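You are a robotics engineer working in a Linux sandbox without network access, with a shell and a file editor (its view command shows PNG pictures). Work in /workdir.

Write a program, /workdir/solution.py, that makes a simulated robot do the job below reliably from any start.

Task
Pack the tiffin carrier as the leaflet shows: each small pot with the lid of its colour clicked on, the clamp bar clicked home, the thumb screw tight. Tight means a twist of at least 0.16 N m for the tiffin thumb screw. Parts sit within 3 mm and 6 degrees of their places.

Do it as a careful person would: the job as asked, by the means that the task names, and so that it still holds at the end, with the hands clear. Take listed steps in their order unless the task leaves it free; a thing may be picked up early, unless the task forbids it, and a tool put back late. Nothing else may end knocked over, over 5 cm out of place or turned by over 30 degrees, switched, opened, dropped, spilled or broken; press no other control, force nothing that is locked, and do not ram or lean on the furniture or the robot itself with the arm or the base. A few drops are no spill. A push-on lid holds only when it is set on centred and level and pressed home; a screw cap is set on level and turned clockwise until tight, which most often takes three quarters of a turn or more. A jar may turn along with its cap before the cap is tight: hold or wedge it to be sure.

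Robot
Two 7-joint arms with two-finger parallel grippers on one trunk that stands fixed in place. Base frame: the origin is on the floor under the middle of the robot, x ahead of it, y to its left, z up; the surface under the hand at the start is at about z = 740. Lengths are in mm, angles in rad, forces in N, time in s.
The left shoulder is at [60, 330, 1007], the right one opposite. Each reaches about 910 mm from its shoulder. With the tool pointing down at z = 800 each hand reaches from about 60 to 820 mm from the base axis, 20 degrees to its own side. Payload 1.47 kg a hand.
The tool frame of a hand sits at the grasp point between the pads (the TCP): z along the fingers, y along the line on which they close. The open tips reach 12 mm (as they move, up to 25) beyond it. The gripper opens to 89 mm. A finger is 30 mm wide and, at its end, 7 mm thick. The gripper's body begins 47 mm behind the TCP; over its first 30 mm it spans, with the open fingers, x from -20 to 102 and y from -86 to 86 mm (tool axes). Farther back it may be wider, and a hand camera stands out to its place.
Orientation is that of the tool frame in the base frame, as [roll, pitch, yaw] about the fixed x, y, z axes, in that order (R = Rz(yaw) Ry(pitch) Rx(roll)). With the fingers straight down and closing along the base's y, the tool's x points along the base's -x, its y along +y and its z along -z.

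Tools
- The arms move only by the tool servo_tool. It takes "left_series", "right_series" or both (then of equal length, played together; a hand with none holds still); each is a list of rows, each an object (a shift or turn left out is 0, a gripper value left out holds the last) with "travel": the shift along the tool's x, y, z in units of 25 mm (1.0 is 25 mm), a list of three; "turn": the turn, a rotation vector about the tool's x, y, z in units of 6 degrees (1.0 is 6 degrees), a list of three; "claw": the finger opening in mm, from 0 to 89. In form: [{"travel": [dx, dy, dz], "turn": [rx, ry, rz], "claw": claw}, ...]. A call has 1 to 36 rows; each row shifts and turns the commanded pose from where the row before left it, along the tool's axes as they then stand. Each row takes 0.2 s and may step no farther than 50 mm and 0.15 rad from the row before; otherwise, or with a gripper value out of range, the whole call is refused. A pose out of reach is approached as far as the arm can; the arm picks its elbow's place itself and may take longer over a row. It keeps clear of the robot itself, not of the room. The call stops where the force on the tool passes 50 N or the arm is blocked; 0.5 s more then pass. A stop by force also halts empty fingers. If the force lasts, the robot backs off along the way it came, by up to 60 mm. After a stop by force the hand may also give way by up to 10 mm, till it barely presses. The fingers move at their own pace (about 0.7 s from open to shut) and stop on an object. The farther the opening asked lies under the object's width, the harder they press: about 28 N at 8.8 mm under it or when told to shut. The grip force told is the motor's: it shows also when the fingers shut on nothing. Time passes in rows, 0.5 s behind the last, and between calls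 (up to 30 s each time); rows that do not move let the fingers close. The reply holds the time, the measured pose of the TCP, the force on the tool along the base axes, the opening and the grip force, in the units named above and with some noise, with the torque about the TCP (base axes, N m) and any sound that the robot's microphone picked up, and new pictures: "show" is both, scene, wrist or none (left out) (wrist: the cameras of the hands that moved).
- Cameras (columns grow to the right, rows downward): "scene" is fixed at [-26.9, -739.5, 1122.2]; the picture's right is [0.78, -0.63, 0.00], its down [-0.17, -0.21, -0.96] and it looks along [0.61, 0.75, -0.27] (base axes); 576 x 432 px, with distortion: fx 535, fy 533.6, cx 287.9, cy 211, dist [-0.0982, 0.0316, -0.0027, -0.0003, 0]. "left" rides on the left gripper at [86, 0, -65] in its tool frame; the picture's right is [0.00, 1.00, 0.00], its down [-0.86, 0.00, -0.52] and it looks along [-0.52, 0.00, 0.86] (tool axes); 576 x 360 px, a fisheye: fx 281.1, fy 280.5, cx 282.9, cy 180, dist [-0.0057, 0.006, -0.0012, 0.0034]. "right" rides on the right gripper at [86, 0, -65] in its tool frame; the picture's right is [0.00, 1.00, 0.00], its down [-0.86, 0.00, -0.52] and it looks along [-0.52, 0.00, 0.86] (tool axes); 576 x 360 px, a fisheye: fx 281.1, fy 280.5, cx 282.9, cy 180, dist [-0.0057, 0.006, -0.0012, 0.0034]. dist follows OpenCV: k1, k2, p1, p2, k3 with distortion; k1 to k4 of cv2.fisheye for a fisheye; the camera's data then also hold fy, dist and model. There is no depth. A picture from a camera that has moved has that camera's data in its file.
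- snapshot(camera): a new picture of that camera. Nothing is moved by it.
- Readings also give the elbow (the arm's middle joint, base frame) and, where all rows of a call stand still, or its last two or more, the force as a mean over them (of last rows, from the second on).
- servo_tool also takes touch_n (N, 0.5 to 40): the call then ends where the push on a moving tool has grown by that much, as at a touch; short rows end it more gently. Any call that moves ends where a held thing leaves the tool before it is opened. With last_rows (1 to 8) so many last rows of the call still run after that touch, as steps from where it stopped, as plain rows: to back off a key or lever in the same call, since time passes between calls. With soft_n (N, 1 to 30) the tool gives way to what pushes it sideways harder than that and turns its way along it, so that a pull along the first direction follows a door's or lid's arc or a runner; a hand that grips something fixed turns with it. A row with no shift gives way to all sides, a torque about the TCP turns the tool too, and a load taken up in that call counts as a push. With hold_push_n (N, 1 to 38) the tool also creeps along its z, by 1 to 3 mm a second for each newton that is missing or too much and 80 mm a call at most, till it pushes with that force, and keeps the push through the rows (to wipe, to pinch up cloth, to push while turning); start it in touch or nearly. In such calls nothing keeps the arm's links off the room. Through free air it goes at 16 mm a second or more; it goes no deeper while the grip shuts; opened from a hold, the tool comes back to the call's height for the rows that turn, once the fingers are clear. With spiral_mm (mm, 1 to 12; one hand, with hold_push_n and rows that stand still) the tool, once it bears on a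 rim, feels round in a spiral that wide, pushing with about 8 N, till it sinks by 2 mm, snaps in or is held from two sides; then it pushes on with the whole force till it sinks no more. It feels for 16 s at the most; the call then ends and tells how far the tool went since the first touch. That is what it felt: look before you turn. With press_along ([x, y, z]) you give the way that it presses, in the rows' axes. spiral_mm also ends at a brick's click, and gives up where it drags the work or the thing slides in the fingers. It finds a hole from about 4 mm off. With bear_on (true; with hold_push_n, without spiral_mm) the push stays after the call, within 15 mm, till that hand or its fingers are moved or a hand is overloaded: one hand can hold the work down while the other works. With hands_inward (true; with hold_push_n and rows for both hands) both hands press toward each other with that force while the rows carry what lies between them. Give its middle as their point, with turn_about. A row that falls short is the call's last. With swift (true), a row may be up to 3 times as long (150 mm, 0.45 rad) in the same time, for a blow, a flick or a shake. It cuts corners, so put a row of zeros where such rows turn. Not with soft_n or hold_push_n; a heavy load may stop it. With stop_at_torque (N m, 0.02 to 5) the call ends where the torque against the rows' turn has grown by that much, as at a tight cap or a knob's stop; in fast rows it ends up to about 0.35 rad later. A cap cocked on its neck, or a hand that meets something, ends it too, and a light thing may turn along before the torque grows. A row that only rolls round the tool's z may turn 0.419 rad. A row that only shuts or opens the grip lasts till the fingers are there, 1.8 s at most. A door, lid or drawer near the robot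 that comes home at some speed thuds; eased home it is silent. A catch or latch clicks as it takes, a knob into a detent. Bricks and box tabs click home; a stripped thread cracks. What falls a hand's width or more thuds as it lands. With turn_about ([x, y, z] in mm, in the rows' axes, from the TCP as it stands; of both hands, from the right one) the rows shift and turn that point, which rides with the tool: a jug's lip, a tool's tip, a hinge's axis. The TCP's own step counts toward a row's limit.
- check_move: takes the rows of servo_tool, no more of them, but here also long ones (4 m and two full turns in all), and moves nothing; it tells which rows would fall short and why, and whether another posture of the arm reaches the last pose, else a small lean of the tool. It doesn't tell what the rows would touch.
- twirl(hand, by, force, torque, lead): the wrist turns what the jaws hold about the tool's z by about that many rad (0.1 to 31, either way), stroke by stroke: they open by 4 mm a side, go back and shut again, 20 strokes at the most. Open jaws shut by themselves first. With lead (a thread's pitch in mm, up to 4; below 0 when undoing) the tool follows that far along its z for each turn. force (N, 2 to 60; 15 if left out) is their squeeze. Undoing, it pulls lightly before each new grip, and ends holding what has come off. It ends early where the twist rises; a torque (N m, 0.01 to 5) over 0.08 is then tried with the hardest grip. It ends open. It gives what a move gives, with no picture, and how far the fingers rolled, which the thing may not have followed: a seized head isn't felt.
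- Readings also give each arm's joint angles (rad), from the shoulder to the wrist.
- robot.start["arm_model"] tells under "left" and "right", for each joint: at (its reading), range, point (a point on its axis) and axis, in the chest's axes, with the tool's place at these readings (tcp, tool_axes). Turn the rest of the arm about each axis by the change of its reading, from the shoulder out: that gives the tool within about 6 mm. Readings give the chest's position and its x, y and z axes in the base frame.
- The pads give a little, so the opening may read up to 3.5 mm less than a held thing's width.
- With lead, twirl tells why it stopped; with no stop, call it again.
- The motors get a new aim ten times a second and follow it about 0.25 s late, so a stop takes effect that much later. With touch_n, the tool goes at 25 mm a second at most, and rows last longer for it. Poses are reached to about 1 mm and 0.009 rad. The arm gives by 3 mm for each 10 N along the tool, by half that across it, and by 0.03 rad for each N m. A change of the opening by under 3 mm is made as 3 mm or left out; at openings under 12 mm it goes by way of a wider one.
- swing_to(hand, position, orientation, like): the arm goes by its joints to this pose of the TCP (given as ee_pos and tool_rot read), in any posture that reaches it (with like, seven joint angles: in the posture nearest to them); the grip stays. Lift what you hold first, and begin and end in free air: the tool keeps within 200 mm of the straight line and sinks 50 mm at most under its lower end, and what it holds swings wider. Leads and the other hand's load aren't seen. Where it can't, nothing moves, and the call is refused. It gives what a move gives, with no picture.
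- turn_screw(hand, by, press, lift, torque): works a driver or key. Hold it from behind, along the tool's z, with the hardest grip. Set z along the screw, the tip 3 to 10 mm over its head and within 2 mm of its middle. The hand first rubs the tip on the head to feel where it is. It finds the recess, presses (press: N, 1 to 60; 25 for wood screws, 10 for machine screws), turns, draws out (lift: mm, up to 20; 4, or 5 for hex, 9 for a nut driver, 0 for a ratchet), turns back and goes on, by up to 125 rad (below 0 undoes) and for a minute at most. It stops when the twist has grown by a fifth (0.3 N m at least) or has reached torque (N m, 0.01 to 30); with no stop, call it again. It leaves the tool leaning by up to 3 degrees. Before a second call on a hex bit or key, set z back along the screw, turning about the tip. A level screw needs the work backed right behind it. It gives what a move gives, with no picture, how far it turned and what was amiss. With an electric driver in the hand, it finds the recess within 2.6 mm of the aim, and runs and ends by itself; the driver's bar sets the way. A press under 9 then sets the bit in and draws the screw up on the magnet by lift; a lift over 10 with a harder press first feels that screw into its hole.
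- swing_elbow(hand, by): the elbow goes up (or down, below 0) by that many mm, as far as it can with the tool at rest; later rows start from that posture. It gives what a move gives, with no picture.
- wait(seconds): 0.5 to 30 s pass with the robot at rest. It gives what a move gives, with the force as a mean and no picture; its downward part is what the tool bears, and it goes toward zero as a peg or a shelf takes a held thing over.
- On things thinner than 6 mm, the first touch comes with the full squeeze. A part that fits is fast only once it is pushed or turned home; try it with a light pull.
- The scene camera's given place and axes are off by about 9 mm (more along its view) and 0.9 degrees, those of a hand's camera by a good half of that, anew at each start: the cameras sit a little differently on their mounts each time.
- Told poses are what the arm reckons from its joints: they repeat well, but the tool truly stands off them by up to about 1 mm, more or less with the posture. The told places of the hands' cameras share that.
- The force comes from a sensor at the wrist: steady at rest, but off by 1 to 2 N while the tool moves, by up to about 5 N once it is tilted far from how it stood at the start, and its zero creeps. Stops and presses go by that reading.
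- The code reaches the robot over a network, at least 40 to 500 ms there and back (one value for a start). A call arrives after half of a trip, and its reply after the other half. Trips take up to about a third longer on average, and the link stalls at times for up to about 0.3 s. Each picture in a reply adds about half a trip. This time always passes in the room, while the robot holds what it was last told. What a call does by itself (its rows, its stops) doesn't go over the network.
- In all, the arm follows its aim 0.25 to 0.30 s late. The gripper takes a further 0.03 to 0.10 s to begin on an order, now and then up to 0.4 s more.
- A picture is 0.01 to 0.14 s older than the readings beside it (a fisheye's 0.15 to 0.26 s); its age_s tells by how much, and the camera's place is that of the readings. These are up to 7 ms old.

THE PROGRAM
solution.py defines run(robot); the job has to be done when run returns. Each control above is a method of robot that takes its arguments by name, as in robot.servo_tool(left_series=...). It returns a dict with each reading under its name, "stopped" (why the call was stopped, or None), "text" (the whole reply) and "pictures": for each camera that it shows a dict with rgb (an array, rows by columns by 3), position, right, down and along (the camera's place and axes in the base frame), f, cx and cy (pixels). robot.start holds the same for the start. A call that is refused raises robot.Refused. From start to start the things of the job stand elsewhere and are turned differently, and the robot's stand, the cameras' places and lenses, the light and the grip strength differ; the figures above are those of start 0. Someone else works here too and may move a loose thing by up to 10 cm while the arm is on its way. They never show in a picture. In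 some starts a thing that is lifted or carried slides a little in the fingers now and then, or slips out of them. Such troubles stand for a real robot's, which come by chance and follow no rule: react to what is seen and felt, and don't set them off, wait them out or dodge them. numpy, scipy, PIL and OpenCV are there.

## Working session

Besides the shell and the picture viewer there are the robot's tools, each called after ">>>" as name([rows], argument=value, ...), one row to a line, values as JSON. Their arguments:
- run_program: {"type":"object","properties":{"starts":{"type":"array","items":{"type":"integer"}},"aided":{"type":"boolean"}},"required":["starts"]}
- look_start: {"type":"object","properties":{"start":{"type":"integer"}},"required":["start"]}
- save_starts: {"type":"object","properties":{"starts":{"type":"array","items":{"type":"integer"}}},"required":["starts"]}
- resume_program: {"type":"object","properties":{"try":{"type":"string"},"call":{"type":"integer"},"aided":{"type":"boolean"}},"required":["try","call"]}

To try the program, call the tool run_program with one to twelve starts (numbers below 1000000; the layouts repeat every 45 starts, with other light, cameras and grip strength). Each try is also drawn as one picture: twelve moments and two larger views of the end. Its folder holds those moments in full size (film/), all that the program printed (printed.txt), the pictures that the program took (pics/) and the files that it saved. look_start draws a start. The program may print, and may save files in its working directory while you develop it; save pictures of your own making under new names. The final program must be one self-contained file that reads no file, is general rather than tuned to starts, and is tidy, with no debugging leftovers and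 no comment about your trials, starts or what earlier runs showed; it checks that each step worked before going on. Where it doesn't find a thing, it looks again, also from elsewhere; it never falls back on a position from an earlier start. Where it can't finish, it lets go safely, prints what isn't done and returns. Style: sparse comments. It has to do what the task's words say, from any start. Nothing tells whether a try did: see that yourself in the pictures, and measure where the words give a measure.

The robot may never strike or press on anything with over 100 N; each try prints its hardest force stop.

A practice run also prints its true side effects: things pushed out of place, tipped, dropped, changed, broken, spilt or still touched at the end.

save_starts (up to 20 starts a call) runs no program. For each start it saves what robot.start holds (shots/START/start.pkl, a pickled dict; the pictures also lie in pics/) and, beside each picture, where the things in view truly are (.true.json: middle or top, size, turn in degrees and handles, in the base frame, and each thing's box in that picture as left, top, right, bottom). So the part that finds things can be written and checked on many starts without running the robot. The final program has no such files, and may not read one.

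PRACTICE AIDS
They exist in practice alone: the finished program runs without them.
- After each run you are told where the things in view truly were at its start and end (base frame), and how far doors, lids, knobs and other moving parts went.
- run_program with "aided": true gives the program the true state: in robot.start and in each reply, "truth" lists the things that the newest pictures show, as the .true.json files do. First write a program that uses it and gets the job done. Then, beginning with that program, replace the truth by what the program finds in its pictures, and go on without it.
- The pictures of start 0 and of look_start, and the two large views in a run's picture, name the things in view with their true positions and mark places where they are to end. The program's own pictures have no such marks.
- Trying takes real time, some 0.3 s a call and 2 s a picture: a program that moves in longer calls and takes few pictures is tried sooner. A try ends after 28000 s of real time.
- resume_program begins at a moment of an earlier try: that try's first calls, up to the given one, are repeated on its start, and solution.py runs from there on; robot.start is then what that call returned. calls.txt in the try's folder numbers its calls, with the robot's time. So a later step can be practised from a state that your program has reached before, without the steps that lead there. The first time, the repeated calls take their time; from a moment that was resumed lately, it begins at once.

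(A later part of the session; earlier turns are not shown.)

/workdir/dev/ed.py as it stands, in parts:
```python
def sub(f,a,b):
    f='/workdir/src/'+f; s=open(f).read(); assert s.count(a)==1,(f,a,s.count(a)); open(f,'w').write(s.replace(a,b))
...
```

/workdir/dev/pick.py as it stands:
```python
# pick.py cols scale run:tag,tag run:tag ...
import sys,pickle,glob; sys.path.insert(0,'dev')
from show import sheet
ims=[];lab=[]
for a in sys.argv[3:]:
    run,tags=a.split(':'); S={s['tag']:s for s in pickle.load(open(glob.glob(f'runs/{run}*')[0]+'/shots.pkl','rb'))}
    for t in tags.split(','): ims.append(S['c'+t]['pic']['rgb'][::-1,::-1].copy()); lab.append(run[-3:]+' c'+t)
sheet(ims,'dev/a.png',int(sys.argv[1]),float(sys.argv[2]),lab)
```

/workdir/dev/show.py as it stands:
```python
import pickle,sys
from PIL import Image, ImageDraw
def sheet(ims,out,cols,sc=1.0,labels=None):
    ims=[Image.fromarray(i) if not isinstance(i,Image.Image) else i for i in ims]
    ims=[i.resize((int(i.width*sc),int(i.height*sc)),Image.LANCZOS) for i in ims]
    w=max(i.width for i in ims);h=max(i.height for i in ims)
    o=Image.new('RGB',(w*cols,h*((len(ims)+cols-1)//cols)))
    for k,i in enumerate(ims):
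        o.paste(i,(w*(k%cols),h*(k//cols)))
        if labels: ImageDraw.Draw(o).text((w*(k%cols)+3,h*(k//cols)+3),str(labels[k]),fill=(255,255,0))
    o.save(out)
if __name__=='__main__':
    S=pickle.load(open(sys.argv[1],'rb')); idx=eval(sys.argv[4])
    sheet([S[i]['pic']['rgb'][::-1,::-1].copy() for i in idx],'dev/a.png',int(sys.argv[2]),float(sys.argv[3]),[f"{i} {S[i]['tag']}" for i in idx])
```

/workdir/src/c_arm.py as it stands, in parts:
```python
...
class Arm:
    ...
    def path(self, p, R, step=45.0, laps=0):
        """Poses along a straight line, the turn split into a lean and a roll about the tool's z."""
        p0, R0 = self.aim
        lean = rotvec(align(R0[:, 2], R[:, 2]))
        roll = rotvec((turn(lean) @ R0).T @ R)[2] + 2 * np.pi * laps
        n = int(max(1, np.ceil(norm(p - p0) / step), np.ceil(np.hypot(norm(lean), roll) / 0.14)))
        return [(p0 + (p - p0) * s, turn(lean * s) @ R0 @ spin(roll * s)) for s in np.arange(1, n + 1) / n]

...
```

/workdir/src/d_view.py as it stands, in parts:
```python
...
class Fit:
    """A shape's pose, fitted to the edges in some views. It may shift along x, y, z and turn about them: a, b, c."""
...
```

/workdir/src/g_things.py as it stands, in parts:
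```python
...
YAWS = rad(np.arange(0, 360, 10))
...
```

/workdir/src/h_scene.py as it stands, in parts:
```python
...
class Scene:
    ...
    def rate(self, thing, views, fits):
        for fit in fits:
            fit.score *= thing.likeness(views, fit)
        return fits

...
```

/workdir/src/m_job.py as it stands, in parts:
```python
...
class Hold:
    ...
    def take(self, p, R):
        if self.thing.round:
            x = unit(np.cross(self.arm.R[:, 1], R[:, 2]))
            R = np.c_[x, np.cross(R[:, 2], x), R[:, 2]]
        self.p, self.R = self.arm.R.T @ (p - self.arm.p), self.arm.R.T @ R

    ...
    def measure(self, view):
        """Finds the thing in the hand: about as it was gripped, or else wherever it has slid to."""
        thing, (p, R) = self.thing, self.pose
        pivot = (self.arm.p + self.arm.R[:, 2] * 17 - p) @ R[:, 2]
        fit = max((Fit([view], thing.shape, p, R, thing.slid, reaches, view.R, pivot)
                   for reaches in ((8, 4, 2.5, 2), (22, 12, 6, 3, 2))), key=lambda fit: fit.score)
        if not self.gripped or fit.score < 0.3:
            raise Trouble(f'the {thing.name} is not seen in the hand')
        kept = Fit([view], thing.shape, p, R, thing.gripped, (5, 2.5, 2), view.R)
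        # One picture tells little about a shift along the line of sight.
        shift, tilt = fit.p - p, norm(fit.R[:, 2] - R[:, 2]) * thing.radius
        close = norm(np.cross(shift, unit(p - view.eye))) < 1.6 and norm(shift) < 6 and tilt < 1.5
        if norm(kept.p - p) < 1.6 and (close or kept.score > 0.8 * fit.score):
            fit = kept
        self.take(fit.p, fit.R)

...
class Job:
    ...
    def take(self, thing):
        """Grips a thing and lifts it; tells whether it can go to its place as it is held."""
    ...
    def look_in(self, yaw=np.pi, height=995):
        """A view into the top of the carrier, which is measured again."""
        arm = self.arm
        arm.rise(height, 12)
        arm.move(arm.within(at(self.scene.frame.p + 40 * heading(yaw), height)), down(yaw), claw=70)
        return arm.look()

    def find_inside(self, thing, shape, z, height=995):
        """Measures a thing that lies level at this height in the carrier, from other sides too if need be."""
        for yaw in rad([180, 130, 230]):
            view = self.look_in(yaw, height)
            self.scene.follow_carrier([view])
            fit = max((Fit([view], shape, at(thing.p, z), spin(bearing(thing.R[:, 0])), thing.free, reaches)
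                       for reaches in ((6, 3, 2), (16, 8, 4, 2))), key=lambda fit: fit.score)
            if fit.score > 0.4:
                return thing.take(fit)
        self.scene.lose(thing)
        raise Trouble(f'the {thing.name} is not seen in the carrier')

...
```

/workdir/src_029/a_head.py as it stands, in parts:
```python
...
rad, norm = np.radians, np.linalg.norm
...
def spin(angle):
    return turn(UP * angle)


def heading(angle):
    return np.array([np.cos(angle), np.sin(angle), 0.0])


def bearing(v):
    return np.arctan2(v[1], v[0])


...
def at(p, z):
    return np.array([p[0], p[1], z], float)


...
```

```bash
cd /workdir; python3 dev/pick.py 2 1.4 038_start19:340,348,350,352; cat src/d_view.py
```

```text
# ---------------------------------------------------------------- pictures

CAMERA_AT = np.array([86.3, 0.0, -64.2])
CAMERA_AXES = np.array([[0, 1, 0], [-0.856, 0, -0.517], [-0.517, 0, 0.856]]).T
OPPONENT = np.array([[0.58, 0.58, 0.58], [1.4, -1.4, 0], [0.8, 0.8, -1.6]], np.float32).T
# Tints are log(R/G), log(G/B), balanced on the board's wood. Colours: least and most hue, least saturation.
WOOD = np.array([0.19, 0.2])
COLOURS = {'red': (-45, 25, 0.2), 'orange': (48, 65.5, 0.55), 'yellow': (66, 100, 0.42), 'green': (105, 180, 0.24)}


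def sample(image, pixels):
    flat = np.asarray(pixels, np.float32).reshape(pixels.shape[0], -1, 2)
    values = cv2.remap(image, flat[..., 0], flat[..., 1], cv2.INTER_LINEAR, borderValue=0)
    return values.reshape(pixels.shape[:-1] + image.shape[2:])


class View:
    """A hand camera's picture; its place follows from the tool's pose and the arm's mount estimate."""

    def __init__(self, picture, arm):
        self.arm, self.p, self.width = arm, arm.p, arm.width
        self.rgb = cv2.GaussianBlur(picture['rgb'].astype(np.float32), (0, 0), 0.6)
        self.colour = self.rgb @ OPPONENT
        self.tint, self.paints = -np.diff(np.log(self.rgb + 8), axis=2), {}
        told = np.array([picture[k] for k in ('right', 'down', 'along')]).T
        self.told_axes = Rotation.from_matrix(told).as_matrix()
        self.R = Rotation.from_matrix(told @ CAMERA_AXES.T).as_matrix()
        self.focal = np.array([picture['f'], picture.get('fy', picture['f'])])
        self.middle = np.array([picture['cx'], picture['cy']])
        self.dist = np.r_[np.array(picture['dist'], float)[:4][::-1], 1.0]
        self.clear = self.clear_pixels()

    @property
    def eye(self):
        return self.p + self.R @ (CAMERA_AT + self.arm.mount[3:6])

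    @property
    def axes(self):
        return self.told_axes @ turn(self.arm.mount[:3])

    def project(self, points):
        d = (np.asarray(points, float) - self.eye) @ self.axes
        r = np.hypot(d[..., 0], d[..., 1]) + 1e-9
        angle = np.arctan2(r, d[..., 2])
        stretch = angle * np.polyval(self.dist, np.minimum(angle, 1.3) ** 2) / r * (1 + self.arm.mount[6])
        return d[..., :2] * stretch[..., None] * self.focal + self.middle

    def read(self, layer, points):
        """The layer's values at these points, and how well each point is seen."""
        pixels = self.project(points)
        weight = (sample(self.clear, pixels) > 0.99) * np.clip((620 - norm(points - self.eye, axis=-1)) / 250, 0, 1)
        return sample(layer, pixels), weight.astype(np.float32)

    def painted(self, colour):
        if colour not in self.paints:
            least, most, saturation = COLOURS[colour]
            u, v = np.moveaxis(self.tint - self.arm.wood + WOOD, 2, 0)
            hue = np.degrees(np.arctan2(v, u))
            share = (hue > least) * (hue < most) * np.clip((np.hypot(u, v) - saturation) / 0.12 + 0.5, 0, 1)
            self.paints[colour] = share.astype(np.float32)
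        return self.paints[colour]

    def blank(self, mask, points):
        points = points[(points - self.eye) @ self.axes[:, 2] > 0.1 * norm(points - self.eye, axis=1)]
        if len(points) > 2:
            cv2.fillConvexPoly(mask, cv2.convexHull(self.project(points).astype(np.int32)), 0)

    def without(self, points):
        """This view with the body that spans these points masked out."""
        view = copy.copy(self)
        view.clear = self.clear.copy()
        self.blank(view.clear, points)
        return view

    def clear_pixels(self):
        """Where the picture shows the room rather than the fingers or the lens's dark corners."""
        rows, columns = self.rgb.shape[:2]
        clear = np.zeros((rows, columns), np.uint8)
        cv2.circle(clear, tuple(self.middle.astype(int).tolist()), 280, 1, -1)
        clear[[0, 1, -2, -1]] = clear[:, [0, 1, -2, -1]] = 0
        half, tip = self.width / 2, tip_depth(self.width)
        margin = 1.0 if self.arm.mount.any() else 5.0
        for side in (-1, 1):
            pad = [(x * (15 + margin), side * (half + y), tip + z) for x in (-1, 1)
                   for y, z in ((-margin, margin), (7 + margin, margin), (-margin, -40), (12 + margin, -40))]
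            link = [(x * (16 + margin), side * y, z) for x in (-1, 1)
                    for y, z in ((half, tip - 38), (half + 32, tip - 38), (half + 40, tip - 52), (0, -55), (50, -75))]
            for part in (pad, link):
                self.blank(clear, self.p + np.array(part) @ self.R.T)
        return clear.astype(np.float32)

    def seek(self, points, tangents, kind, reach):
        """The edge nearest to each point of a curve: its pixel, the curve's normal and the edge's strength."""
        pixels = self.project(points)
        along = self.project(points + tangents * 0.1) - pixels
        along /= norm(along, axis=1, keepdims=True) + 1e-9
        normal = along[:, ::-1] * [1, -1]
        zoom = np.ones(len(points))
        if kind == 'ridge':
            zoom = np.clip(0.8 * self.focal[0] / norm(points - self.eye, axis=1), 1, 2.5)
        offsets = np.arange(-reach - 2, reach + 2.1, 0.5)
        grid = pixels[:, None] + (normal * zoom[:, None])[:, None] * offsets[:, None]
        profile = sum(sample(self.colour, grid + along[:, None] * k) for k in (-1, 0, 1)) / 3
        if kind == 'ridge':
            light = profile[..., 0]
            response = light[:, 4:-4] - 0.7 * np.maximum(light[:, :-8], light[:, 8:]) \
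                - 0.3 * np.minimum(light[:, :-8], light[:, 8:])
        else:
            change = profile[:, 5:-3] - profile[:, 3:-5]
            response = norm(change * ([0.3, 1, 1] if kind == 'hue' else [1, 1, 1]), axis=2)
        offsets = offsets[4:-4]
        peaks = (response[:, 1:-1] >= response[:, :-2]) & (response[:, 1:-1] > response[:, 2:])
        merit = response[:, 1:-1] * peaks * np.exp(-0.7 * (offsets[1:-1] / reach) ** 2)
        best, row = merit.argmax(1) + 1, np.arange(len(points))
        low, top, high = (response[row, best + k] for k in (-1, 0, 1))
        shift = offsets[best] + 0.25 * np.clip((high - low) / np.maximum(2 * top - low - high, 1e-6), -1, 1)
        found = pixels + normal * (shift * zoom)[:, None]
        seen = sample(self.clear, np.stack([pixels, found], 1)).min(1) > 0.99
        strength = np.where(merit.max(1) > 0, np.clip(top / 12, 0, 1), 0)
        return found[seen], normal[seen], strength[seen], seen


# ---------------------------------------------------------------- outlines
# A shape gives its visible curves (points, tangents, kind of edge) for an eye in the thing's own frame.

def arc(radius, z, kind, middle=0.0, half=np.pi, spacing=2.5):
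    angles = middle + np.linspace(-half, half, int(max(6, 2 * half * radius / spacing)), endpoint=False)
    cos, sin = np.cos(angles), np.sin(angles)
    return np.c_[radius * cos, radius * sin, np.full(len(cos), z)], np.c_[-sin, cos, 0 * cos], kind


def line(a, b, kind='step', spacing=2.5):
    a, b = np.array(a, float), np.array(b, float)
    s = np.linspace(0.1, 0.9, int(max(2, norm(b - a) / spacing)))[:, None]
    return a + (b - a) * s, np.tile(unit(b - a), (len(s), 1)), kind


def drum(eye, radius, bottom, top, kind, crease=False):
    """The silhouette of a cylinder."""
    towards, half = bearing(eye), np.arccos(min(1, radius / max(norm(eye[:2]), 1e-6)))
    spacing = min(2.5, radius / 10)
    curves = [arc(radius, z, kind, towards + np.pi, np.pi - half, spacing) for z, faces in
              ((top, eye[2] > top), (bottom, eye[2] < bottom)) if faces]
    if half > 0.1:
        curves += [arc(radius, z, kind, towards, half, spacing) for z, faces in
                   ((top, eye[2] > top), (bottom, eye[2] < bottom)) if crease or not faces]
        curves += [line(at(radius * heading(towards + a), bottom), at(radius * heading(towards + a), top), kind, spacing)
                   for a in (-half, half)]
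    return curves


def residuals(marks, R, p):
    return np.concatenate([((view.project(p + points @ R.T) - found) * normal).sum(1) * weight
                           for view, points, found, normal, weight in marks])


def adjust(misfit, x, scale, stiffness):
    """One robust least-squares step from x, each unknown drawn to zero by its stiffness."""
    error = misfit(x)
    J = np.stack([(misfit(x + 0.05 * nudge) - error) / 0.05 for nudge in np.eye(len(x))], 1)
    step = np.zeros(len(x))
    for _ in range(12):
        weighted = J.T / (1 + ((error + J @ step) / scale) ** 2)
        step = -np.linalg.solve(weighted @ J + stiffness * np.eye(len(x)), weighted @ error + stiffness * x)
    return x + step


class Fit:
    """A shape's pose, fitted to the edges in some views. It may shift along x, y, z and turn about them: a, b, c."""

    def __init__(self, views, shape, p, R=None, free='xy', reaches=(8, 4, 2.5, 2), axes=np.eye(3), pivot=0.0):
        self.p, self.R, self.axes, self.pivot = np.array(p, float), np.eye(3) if R is None else R, axes, pivot
        self.score, self.count, self.marks = 0.0, 0, []
        index = ['xyzabc'.index(letter) for letter in free]
        for reach in reaches:
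            self.marks = self.gather(views, shape, reach)
            self.count = sum(len(mark[1]) for mark in self.marks)
            if self.count < 12:
                self.score = 0.0
                return
            x = adjust(lambda x: residuals(self.marks, *self.moved(index, x)), np.zeros(len(index)), reach / 4, 0.02)
            self.R, self.p = self.moved(index, x)
            weight = np.concatenate([mark[4] for mark in self.marks])
            self.score = np.mean(weight * (np.abs(residuals(self.marks, self.R, self.p)) < 0.9 * weight))

    def doubted(self):
        """Marks the fit down, so that one with fewer freedoms wins where it does about as well."""
        self.score -= 0.06
        return self

    def moved(self, index, x):
        change = np.zeros(6)
        change[index] = x
        R = turn(self.axes @ change[3:] / 50) @ self.R
        return R, self.p + self.axes @ change[:3] + (self.R[:, 2] - R[:, 2]) * self.pivot

    def gather(self, views, shape, reach):
        marks = []
        for view in views:
            curves, own = shape(self.R.T @ (view.eye - self.p)), []
            for kind in sorted({curve[2] for curve in curves}):
                points, tangents = (np.vstack([curve[k] for curve in curves if curve[2] == kind]) for k in (0, 1))
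                found, normal, weight, seen = view.seek(self.p + points @ self.R.T, tangents @ self.R.T, kind, reach)
                own.append((points[seen], found, normal, weight))
            marks.append((view, *map(np.concatenate, zip(*own))))
        return [mark for mark in marks if len(mark[1])]
```

View /workdir/dev/a.png

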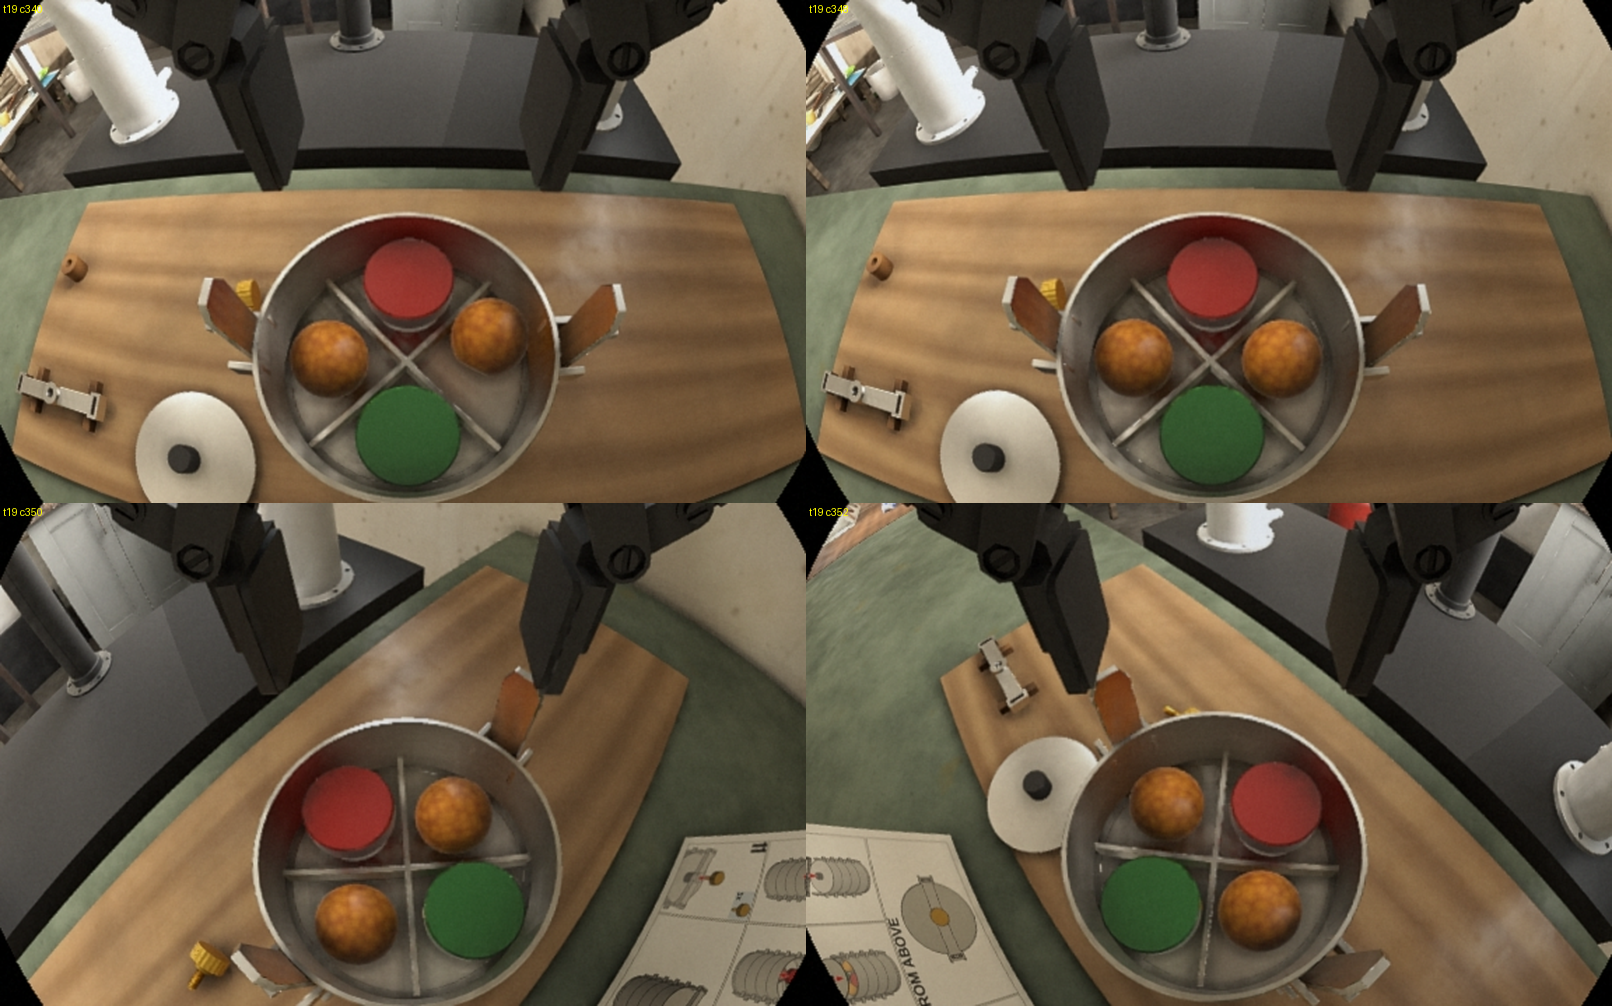

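```bash
cd /workdir; cat > /tmp/e.py <<'EOF'
import sys; sys.path.insert(0,'dev')
from ed import *
sub('m_job.py','''            fit = max((Fit([view], shape, at(thing.p, z), spin(bearing(thing.R[:, 0])), thing.free, reaches)
                       for reaches in ((6, 3, 2), (16, 8, 4, 2))), key=lambda fit: fit.score)
            if fit.score > 0.4:
                return thing.take(fit)
''','''            for shifts in ([0], [10 * heading(way) for way in YAWS[::6]]):
                fit = best(Fit([view], shape, at(thing.p, z) + shift, spin(bearing(thing.R[:, 0])), thing.free, reaches)
                           for shift in shifts for reaches in ((6, 3, 2), (16, 8, 4, 2)))
                if fit.score > 0.4:
                    return thing.take(fit)
''')
EOF
cat dev/ed.py; grep -n "key=lambda fit: fit.score)" src/*.py | cut -c1-170; grep -n "\bbest\b" src/*.py | cut -c1-120; awk 'length>120{print FILENAME":"FNR": "length}' src/*.py | wc -l
grep -h "TROUBLE" -B1 runs/03[0-6]*/log.txt | grep -B1 "left the tool\|leaves\|not seen in the hand\|slip" | cut -c1-230 | head -70
```

```text
def sub(f,a,b):
    f='/workdir/src/'+f; s=open(f).read(); assert s.count(a)==1,(f,a,s.count(a)); open(f,'w').write(s.replace(a,b))
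def span(f,a,b,new):
    f='/workdir/src/'+f; s=open(f).read(); i=s.index(a); j=s.index(b,i+1) if b else len(s); open(f,'w').write(s[:i]+new+s[j:])
src/g_things.py:171:        best = max(fits, key=lambda fit: fit.score)
src/h_scene.py:190:        thing.take(max(self.rate(thing, views, fits), key=lambda fit: fit.score))
src/m_job.py:59:                   for reaches in ((8, 4, 2.5, 2), (22, 12, 6, 3, 2))), key=lambda fit: fit.score)
src/m_job.py:345:                       for reaches in ((6, 3, 2), (16, 8, 4, 2))), key=lambda fit: fit.score)
src/d_view.py:116:        best, row = merit.argmax(1) + 1, np.arange(len(points))
src/d_view.py:117:        low, top, high = (response[row, best + k] for k in (-1, 0, 1))
src/d_view.py:118:        shift = offsets[best] + 0.25 * np.clip((high - low) / np.maximum(2 * top - low - high, 1e-6), 
src/f_maps.py:55:        best = np.unravel_index(score.argmax(), score.shape)
src/f_maps.py:56:        if score[best] < least:
src/f_maps.py:58:        yield best
src/f_maps.py:59:        score[norm(points - points[best], axis=-1) < apart] = 0
src/g_things.py:126:        best = ridges(views, rim.p + lugs @ turns, 4 * turns[:, 1:2]).argmax()
src/g_things.py:127:        return super().fit(views, rim.p, turns[best].T, (free or 'xy') + 'c', (2.5, 2))
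src/g_things.py:171:        best = max(fits, key=lambda fit: fit.score)
src/g_things.py:172:        return fits + [self.fit(views, best.p, best.R, 'xyzabc', (4, 2.5, 2)).doubted()]
src/g_things.py:209:                fits += [self.fit(views, head, align(UP, ways[best])) for best in peaks(shank, ways,
src/g_things.py:214:        best = max(fits, key=lambda fit: fit.score * self.likeness(views, fit))
src/g_things.py:215:        loose = self.fit(views, best.p, best.R, 'xyzabc', (6, 3, 2)).doubted()
src/g_things.py:216:        return fits + [loose] if norm(loose.p - best.p) < 8 else fits
src/h_scene.py:9:    """The views that best show what lies around a place."""
src/h_scene.py:99:        points, best = ground([500, 70, BOARD], (320, 500)), (0.5, None)
src/h_scene.py:104:                if score > best[0]:
src/h_scene.py:105:                    best = score, max(fits, key=lambda fit: fit.score * fit.count)
src/h_scene.py:106:        if best[1]:
src/h_scene.py:107:            self.frame.take(best[1])
src/h_scene.py:108:        return best[1] is not None
src/m_job.py:159:        """The best grasp, and how much room the hand has there."""
src/m_job.py:174:        best = max(thing.grasps(), key=merit)
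src/m_job.py:175:        return best, room(best)
17
--
  c338 r servo n7  p [ 585.9 -255.1  910.9] yaw -90 lean 0 F [ 0.1 -0.3 -0.5] w 0.0 23.1 q7 -1.7 E175,-227,1262 stopped in row 4 (right hand): the held thing left the tool; the commanded pose is now the 
  !! TROUBLE 338 stopped in row 4 (right hand): the held thing left the tool; the commanded pose is now the measured 
--
--
  c109 l servo n4  p [296.4 366.1 831.3] yaw 108 lean 0 F [-0.3  0.  -0.2] w 0.0 20.7 q7 -1.4 E-65,313,1277 stopped in row 4 (left hand): the held thing left the tool; the commanded pose is now the  
  !! TROUBLE 109 stopped in row 4 (left hand): the held thing left the tool; the commanded pose is now the measured o
  c110 l servo n15  p [295.8 366.1 840.3] yaw 108 lean 0 F [ 0.   0.2 -0.3] w 0.0 20.6 q7 -1.4 E-73,312,1272 stopped in row 1 (left hand): the held thing left the tool; the commanded pose is now the  
  !! TROUBLE 110 stopped in row 1 (left hand): the held thing left the tool; the commanded pose is now the measured o
--
  c58 l servo n7  p [ 597.4  297.4 1013.6] yaw 171 lean 0 F [ 0.   0.2 -0.5] w 0.0 22.9 q7 -0.1 E173,328,1282 stopped in row 7 (left hand): the held thing left the tool; the commanded pose is now the  ['heard: thud']
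  !! TROUBLE 58 stopped in row 7 (left hand): the held thing left the tool; the commanded pose is now the measured o
--
--
  c350 r servo n25 {'touch_n': 3} p [311.1 182.9 801. ] yaw -120 lean 30 F [-0.9  0.8  2.4] T0.12 w 30.4 0.5 q7 0.1 E204,-86,1100 stopped in row 6 (right hand): the held thing left the tool; the commanded pose is now the 
  !! TROUBLE 350 stopped in row 6 (right hand): the held thing left the tool; the commanded pose is now the measured 
--
--
  c136 l servo n4  p [337.6 241.7 831.2] yaw -175 lean 0 F [0.5 0.  0. ] T-0.01 w 0.0 21.7 q7 0.2 E-7,310,1296 stopped in row 4 (left hand): the held thing left the tool; the commanded pose is now the  
  !! TROUBLE 136 stopped in row 4 (left hand): the held thing left the tool; the commanded pose is now the measured o
--
--
  c332 r servo n11  p [ 388.2  -57.2 1009.8] yaw -132 lean 0 F [-0.4 -0.1 -0.8] T0.00 w 30.8 0.1 q7 -0.1 E70,-337,1303 stopped in row 5 (right hand): the held thing left the tool; the commanded pose is now the ['heard: thud']
  !! TROUBLE 332 stopped in row 5 (right hand): the held thing left the tool; the commanded pose is now the measured 
--
--
  c277 r servo n15  p [ 357.6 -269.9 1008.4] yaw -161 lean 0 F [ 0.  -0.2  0.5] T0.00 w 29.9 0.2 q7 -0.2 E-64,-334,1277 stopped in row 5 (right hand): the held thing left the tool; the commanded pose is now the ['heard: thud']
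  !! TROUBLE 277 stopped in row 5 (right hand): the held thing left the tool; the commanded pose is now the measured 
```

```bash
cd /workdir; cat >> /tmp/e.py <<'EOF'
sub('m_job.py','''        fit = max((Fit([view], thing.shape, p, R, thing.slid, reaches, view.R, pivot)
                   for reaches in ((8, 4, 2.5, 2), (22, 12, 6, 3, 2))), key=lambda fit: fit.score)
''','''        fit = surest(Fit([view], thing.shape, p, R, thing.slid, reaches, view.R, pivot)
                     for reaches in ((8, 4, 2.5, 2), (22, 12, 6, 3, 2)))
''')
sub('m_job.py','''                fit = best(Fit([view], shape, at(thing.p, z) + shift, spin(bearing(thing.R[:, 0])), thing.free, reaches)
                           for shift''','''                fit = surest(Fit([view], shape, at(thing.p, z) + shift, R, thing.free, reaches)
                             for shift''')
sub('m_job.py','''        for yaw in rad([180, 130, 230]):
            view = self.look_in(yaw, height)''','''        R = spin(bearing(thing.R[:, 0]))
        for yaw in rad([180, 130, 230]):
            view = self.look_in(yaw, height)''')
sub('g_things.py','best = max(fits, key=lambda fit: fit.score)\n','best = surest(fits)\n')
sub('h_scene.py','thing.take(max(self.rate(thing, views, fits), key=lambda fit: fit.score))','thing.take(surest(self.rate(thing, views, fits)))')
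sub('d_view.py','''class Fit:
''','''def surest(fits):
    return max(fits, key=lambda fit: fit.score)


class Fit:
''')
EOF
python3 /tmp/e.py; awk 'length>120{print FILENAME":"FNR": "$0}' src/*.py; python3 -m pyflakes --version; for r in runs/03[2-6]*; do python3 dev/sum.py $(basename $r); done 2>&1 | cut -c1-250
```

```text
src/c_arm.py:135:             self.call('swing_to', hand=self.side, position=[310, 390 * self.sign, 1090], orientation=[np.pi, 0, 0], like=UPRIGHT)
src/c_arm.py:140:         """Over the carrier to a pose at least as high. An elbow that has strayed towards the wall is set right first."""
src/d_view.py:149:         curves += [line(at(radius * heading(towards + a), bottom), at(radius * heading(towards + a), top), kind, spacing)
src/e_shapes.py:66:         curves += [line([end * x, -y, 12], [end * x, y, 12], spacing=1) for x, y in ((68.5, 11.8), (65.4, 8.6), (60.3, 8.6))]
src/g_things.py:63:                 yield self.grasp(top, tilt @ down(yaw) @ turn([0, lean, 0]), -7 * np.sign(lean), self.depth - 2, False, 8 * abs(lean))
src/g_things.py:118:         return np.maximum(*(weight * edge_maps(views, points + UP * z, tin_rim(None))[0] for weight, z in ((1, 0), (0.8, 6))))
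src/g_things.py:224:             yield from (self.grasp(self.p - 24 * axis, down(yaw) @ turn([0, rad(-35), 0]), -2, 4, False, 0, 8) for yaw in YAWS)
src/h_scene.py:28:             fits = [sighting(view, thing, thing.p, thing.R) if first else thing.fit([view], thing.p, thing.R, 'xy', (4, 2))
src/h_scene.py:39:             return np.concatenate([residuals(marks, spin(d[2] / 100) @ thing.R * (1 + d[3] / 100 * (1 - UP)), thing.p + at(d, 0))
src/h_scene.py:57:              (-36, 36, 0, 52, -140, -80), (-56, -35, 0, 17, -120, -80), (30, 110, 0, 17, -100, -62), (-38, 38, 0, 38, -190, -140)]
src/h_scene.py:140:                    (BOARD_HALF[1] + 42 + 0.55 * local[:, 2] - local[:, 1]).min(), (BOARD_HALF[0] + 155 + local[:, 0]).min())
src/h_scene.py:205:         ring = [arc(*{Frame: (58, BASE_HEIGHT, 'step'), Tin: (TIN_RADIUS, TIN_HEIGHT, 'ridge'), Lid: (58.6, 7.2, 'step')}[type(top)])]
src/m_job.py:131:         flat = [thing for thing in scene.loose if thing not in missing and thing.p[2] == BOARD and scene.inside(thing.p) > 5]
src/m_job.py:196:             if norm(grasp.p - last.p) > 20 or angle_between(grasp.R, last.R) > 0.4 or not height and grasp.width != last.width:
src/m_job.py:291:         p, R = max(((spot + UP * thing.rest, R) for spot in spots[np.argsort(-merit)[:5]] for R in thing.rests()), key=ease)
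src/m_job.py:488:             self.put(lambda: (at((frame.p + 2 * tin.p) / 3, level), spin(np.pi)), [(46, 3), (33, 1), (9, 3), SEAT], 2, 2.8)
src/m_job.py:562:                 *(Step(f'the {pot.name} in its compartment', self.set_pot, (pot, side)) for pot, side in zip(scene.pots, SIDES)),
032_start10 grip 6 snap 7:17 8:12 12:24 | 4:gone@124(divid) 5:gone@153(pickl) 6:aside@185 6:gone@196(pickl) 8:holderr@266[-2. 0.3 -3.] 10:off@327
032_start14 grip 6 snap 7:11 8:18 12:14 | 3:gone@100(egg) 10:off@304 10:aside@312 12:blocked@389 12:blocked@394 12:blocked@399 13:holderr@436[1.5 -2. -3.6] 13:blocked@439 13:blocked@445 13:blocked@451 13:blocked@457 13:blocked@463 13:blocked@469 13:b
032_start15 grip 7 snap 7:11 8:16 12:25 | 3:TROUBLE@109 3:TROUBLE@110 4:unnested@158 10:near[-1.6 0.6 0.] 13:aside@405
032_start4 grip 4 snap 7:17 8:15 12:26 | 1:heard: thud'] 1:TROUBLE@58 4:unnested@155 4:unnested@173 4:TROUBLE@173 4:unnested@177
Traceback (most recent call last):
  File "/workdir/dev/sum.py", line 5, in <module>
    for l in open(run+'/log.txt'):
             ~~~~^^^^^^^^^^^^^^^^
FileNotFoundError: [Errno 2] No such file or directory: 'runs/033_start4/log.txt'
034_start11 grip 4 snap 7:21 8:22 12:19 | 5:off@167 9:gone@281(first) 9:off@303 9:blocked@314 9:blocked@319 9:off@329 9:TROUBLE@329 9:near[0.5 -2.6 0.] 10:aside@345 10:reach@347 10:TROUBLE@350 10:reach@351 10:reach@352 12:blocked@424 12:blocked@429
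034_start12 grip 5 snap 7:25 8:15 12:18 | 1:gone@54(rice) 1:hunt@54 9:off@292 10:near[0.1 1.6 0.]
034_start13 grip 4 snap 7:22 8:20 12:17 | 10:off@296 10:off@312 10:TROUBLE@312 10:near[1.5 1.8 0.] 13:gone@378(thumb)
034_start5 grip 5 snap 7:16 8:12 12:19 | 10:near[-1.1 1.2 0.] 13:aside@375
034_start9 grip 10 snap 7:19 8:15 12:14 | 4:gone@125(divid) 4:TROUBLE@136 5:gone@164(pickl) 12:blocked@355 12:blocked@360 12:blocked@365 12:blocked@370
035_start13 grip 0 snap 0:21 0:20 | 
036_start16 grip 5 snap 7:23 8:14 14:18 | 3:gone@102(divid) 4:gone@131(divid) 4:hunt@131 15:TROUBLE@411 15:gone@420(thumb) 15:TROUBLE@453 15:TROUBLE@504 15:TROUBLE@556 15:TROUBLE@608 15:gone@612(thumb) 15:TROUBLE@646
036_start17 grip 5 snap 7:22 8:22 14:15 | 5:reach@152 5:reach@153 5:reach@154 5:reach@155 5:reach@164 5:reach@165 5:reach@166 5:reach@167 11:heard: thud'] 11:TROUBLE@332 11:gone@334(secon) 11:near[0.9 1.5 0.] 14:blocked@402 15:gone@429(thumb) 15:bloc
036_start18 grip 5 snap 7:14 8:18 14:17 | 10:heard: thud'] 10:TROUBLE@277 10:gone@279(first) 10:off@299 15:blocked@436 15:blocked@440 15:blocked@444 15:blocked@448 15:blocked@452 15:blocked@456 15:blocked@460 15:blocked@464 15:blocked@468 15:blocked@
036_start19 grip 24 snap 7:24 8:19 | 1:gone@54(rice) 6:aside@188 10:off@321 11:holderr@353[0.2 -2.4 -1.5] 11:off@364 11:TROUBLE@372 11:off@375 11:TROUBLE@383 11:off@386 11:TROUBLE@394 11:off@397 11:TROUBLE@405 11:off@408 11:TROUBLE@416 11:off@419 11:
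036_start58 grip 5 snap 7:20 8:26 14:10 | 1:blocked@67 5:gone@159(pickl) 11:holderr@329[-0.3 -2.1 -0.] 11:near[0.7 1.6 0.] 14:blocked@383
python3.13: No module named pyflakes
```

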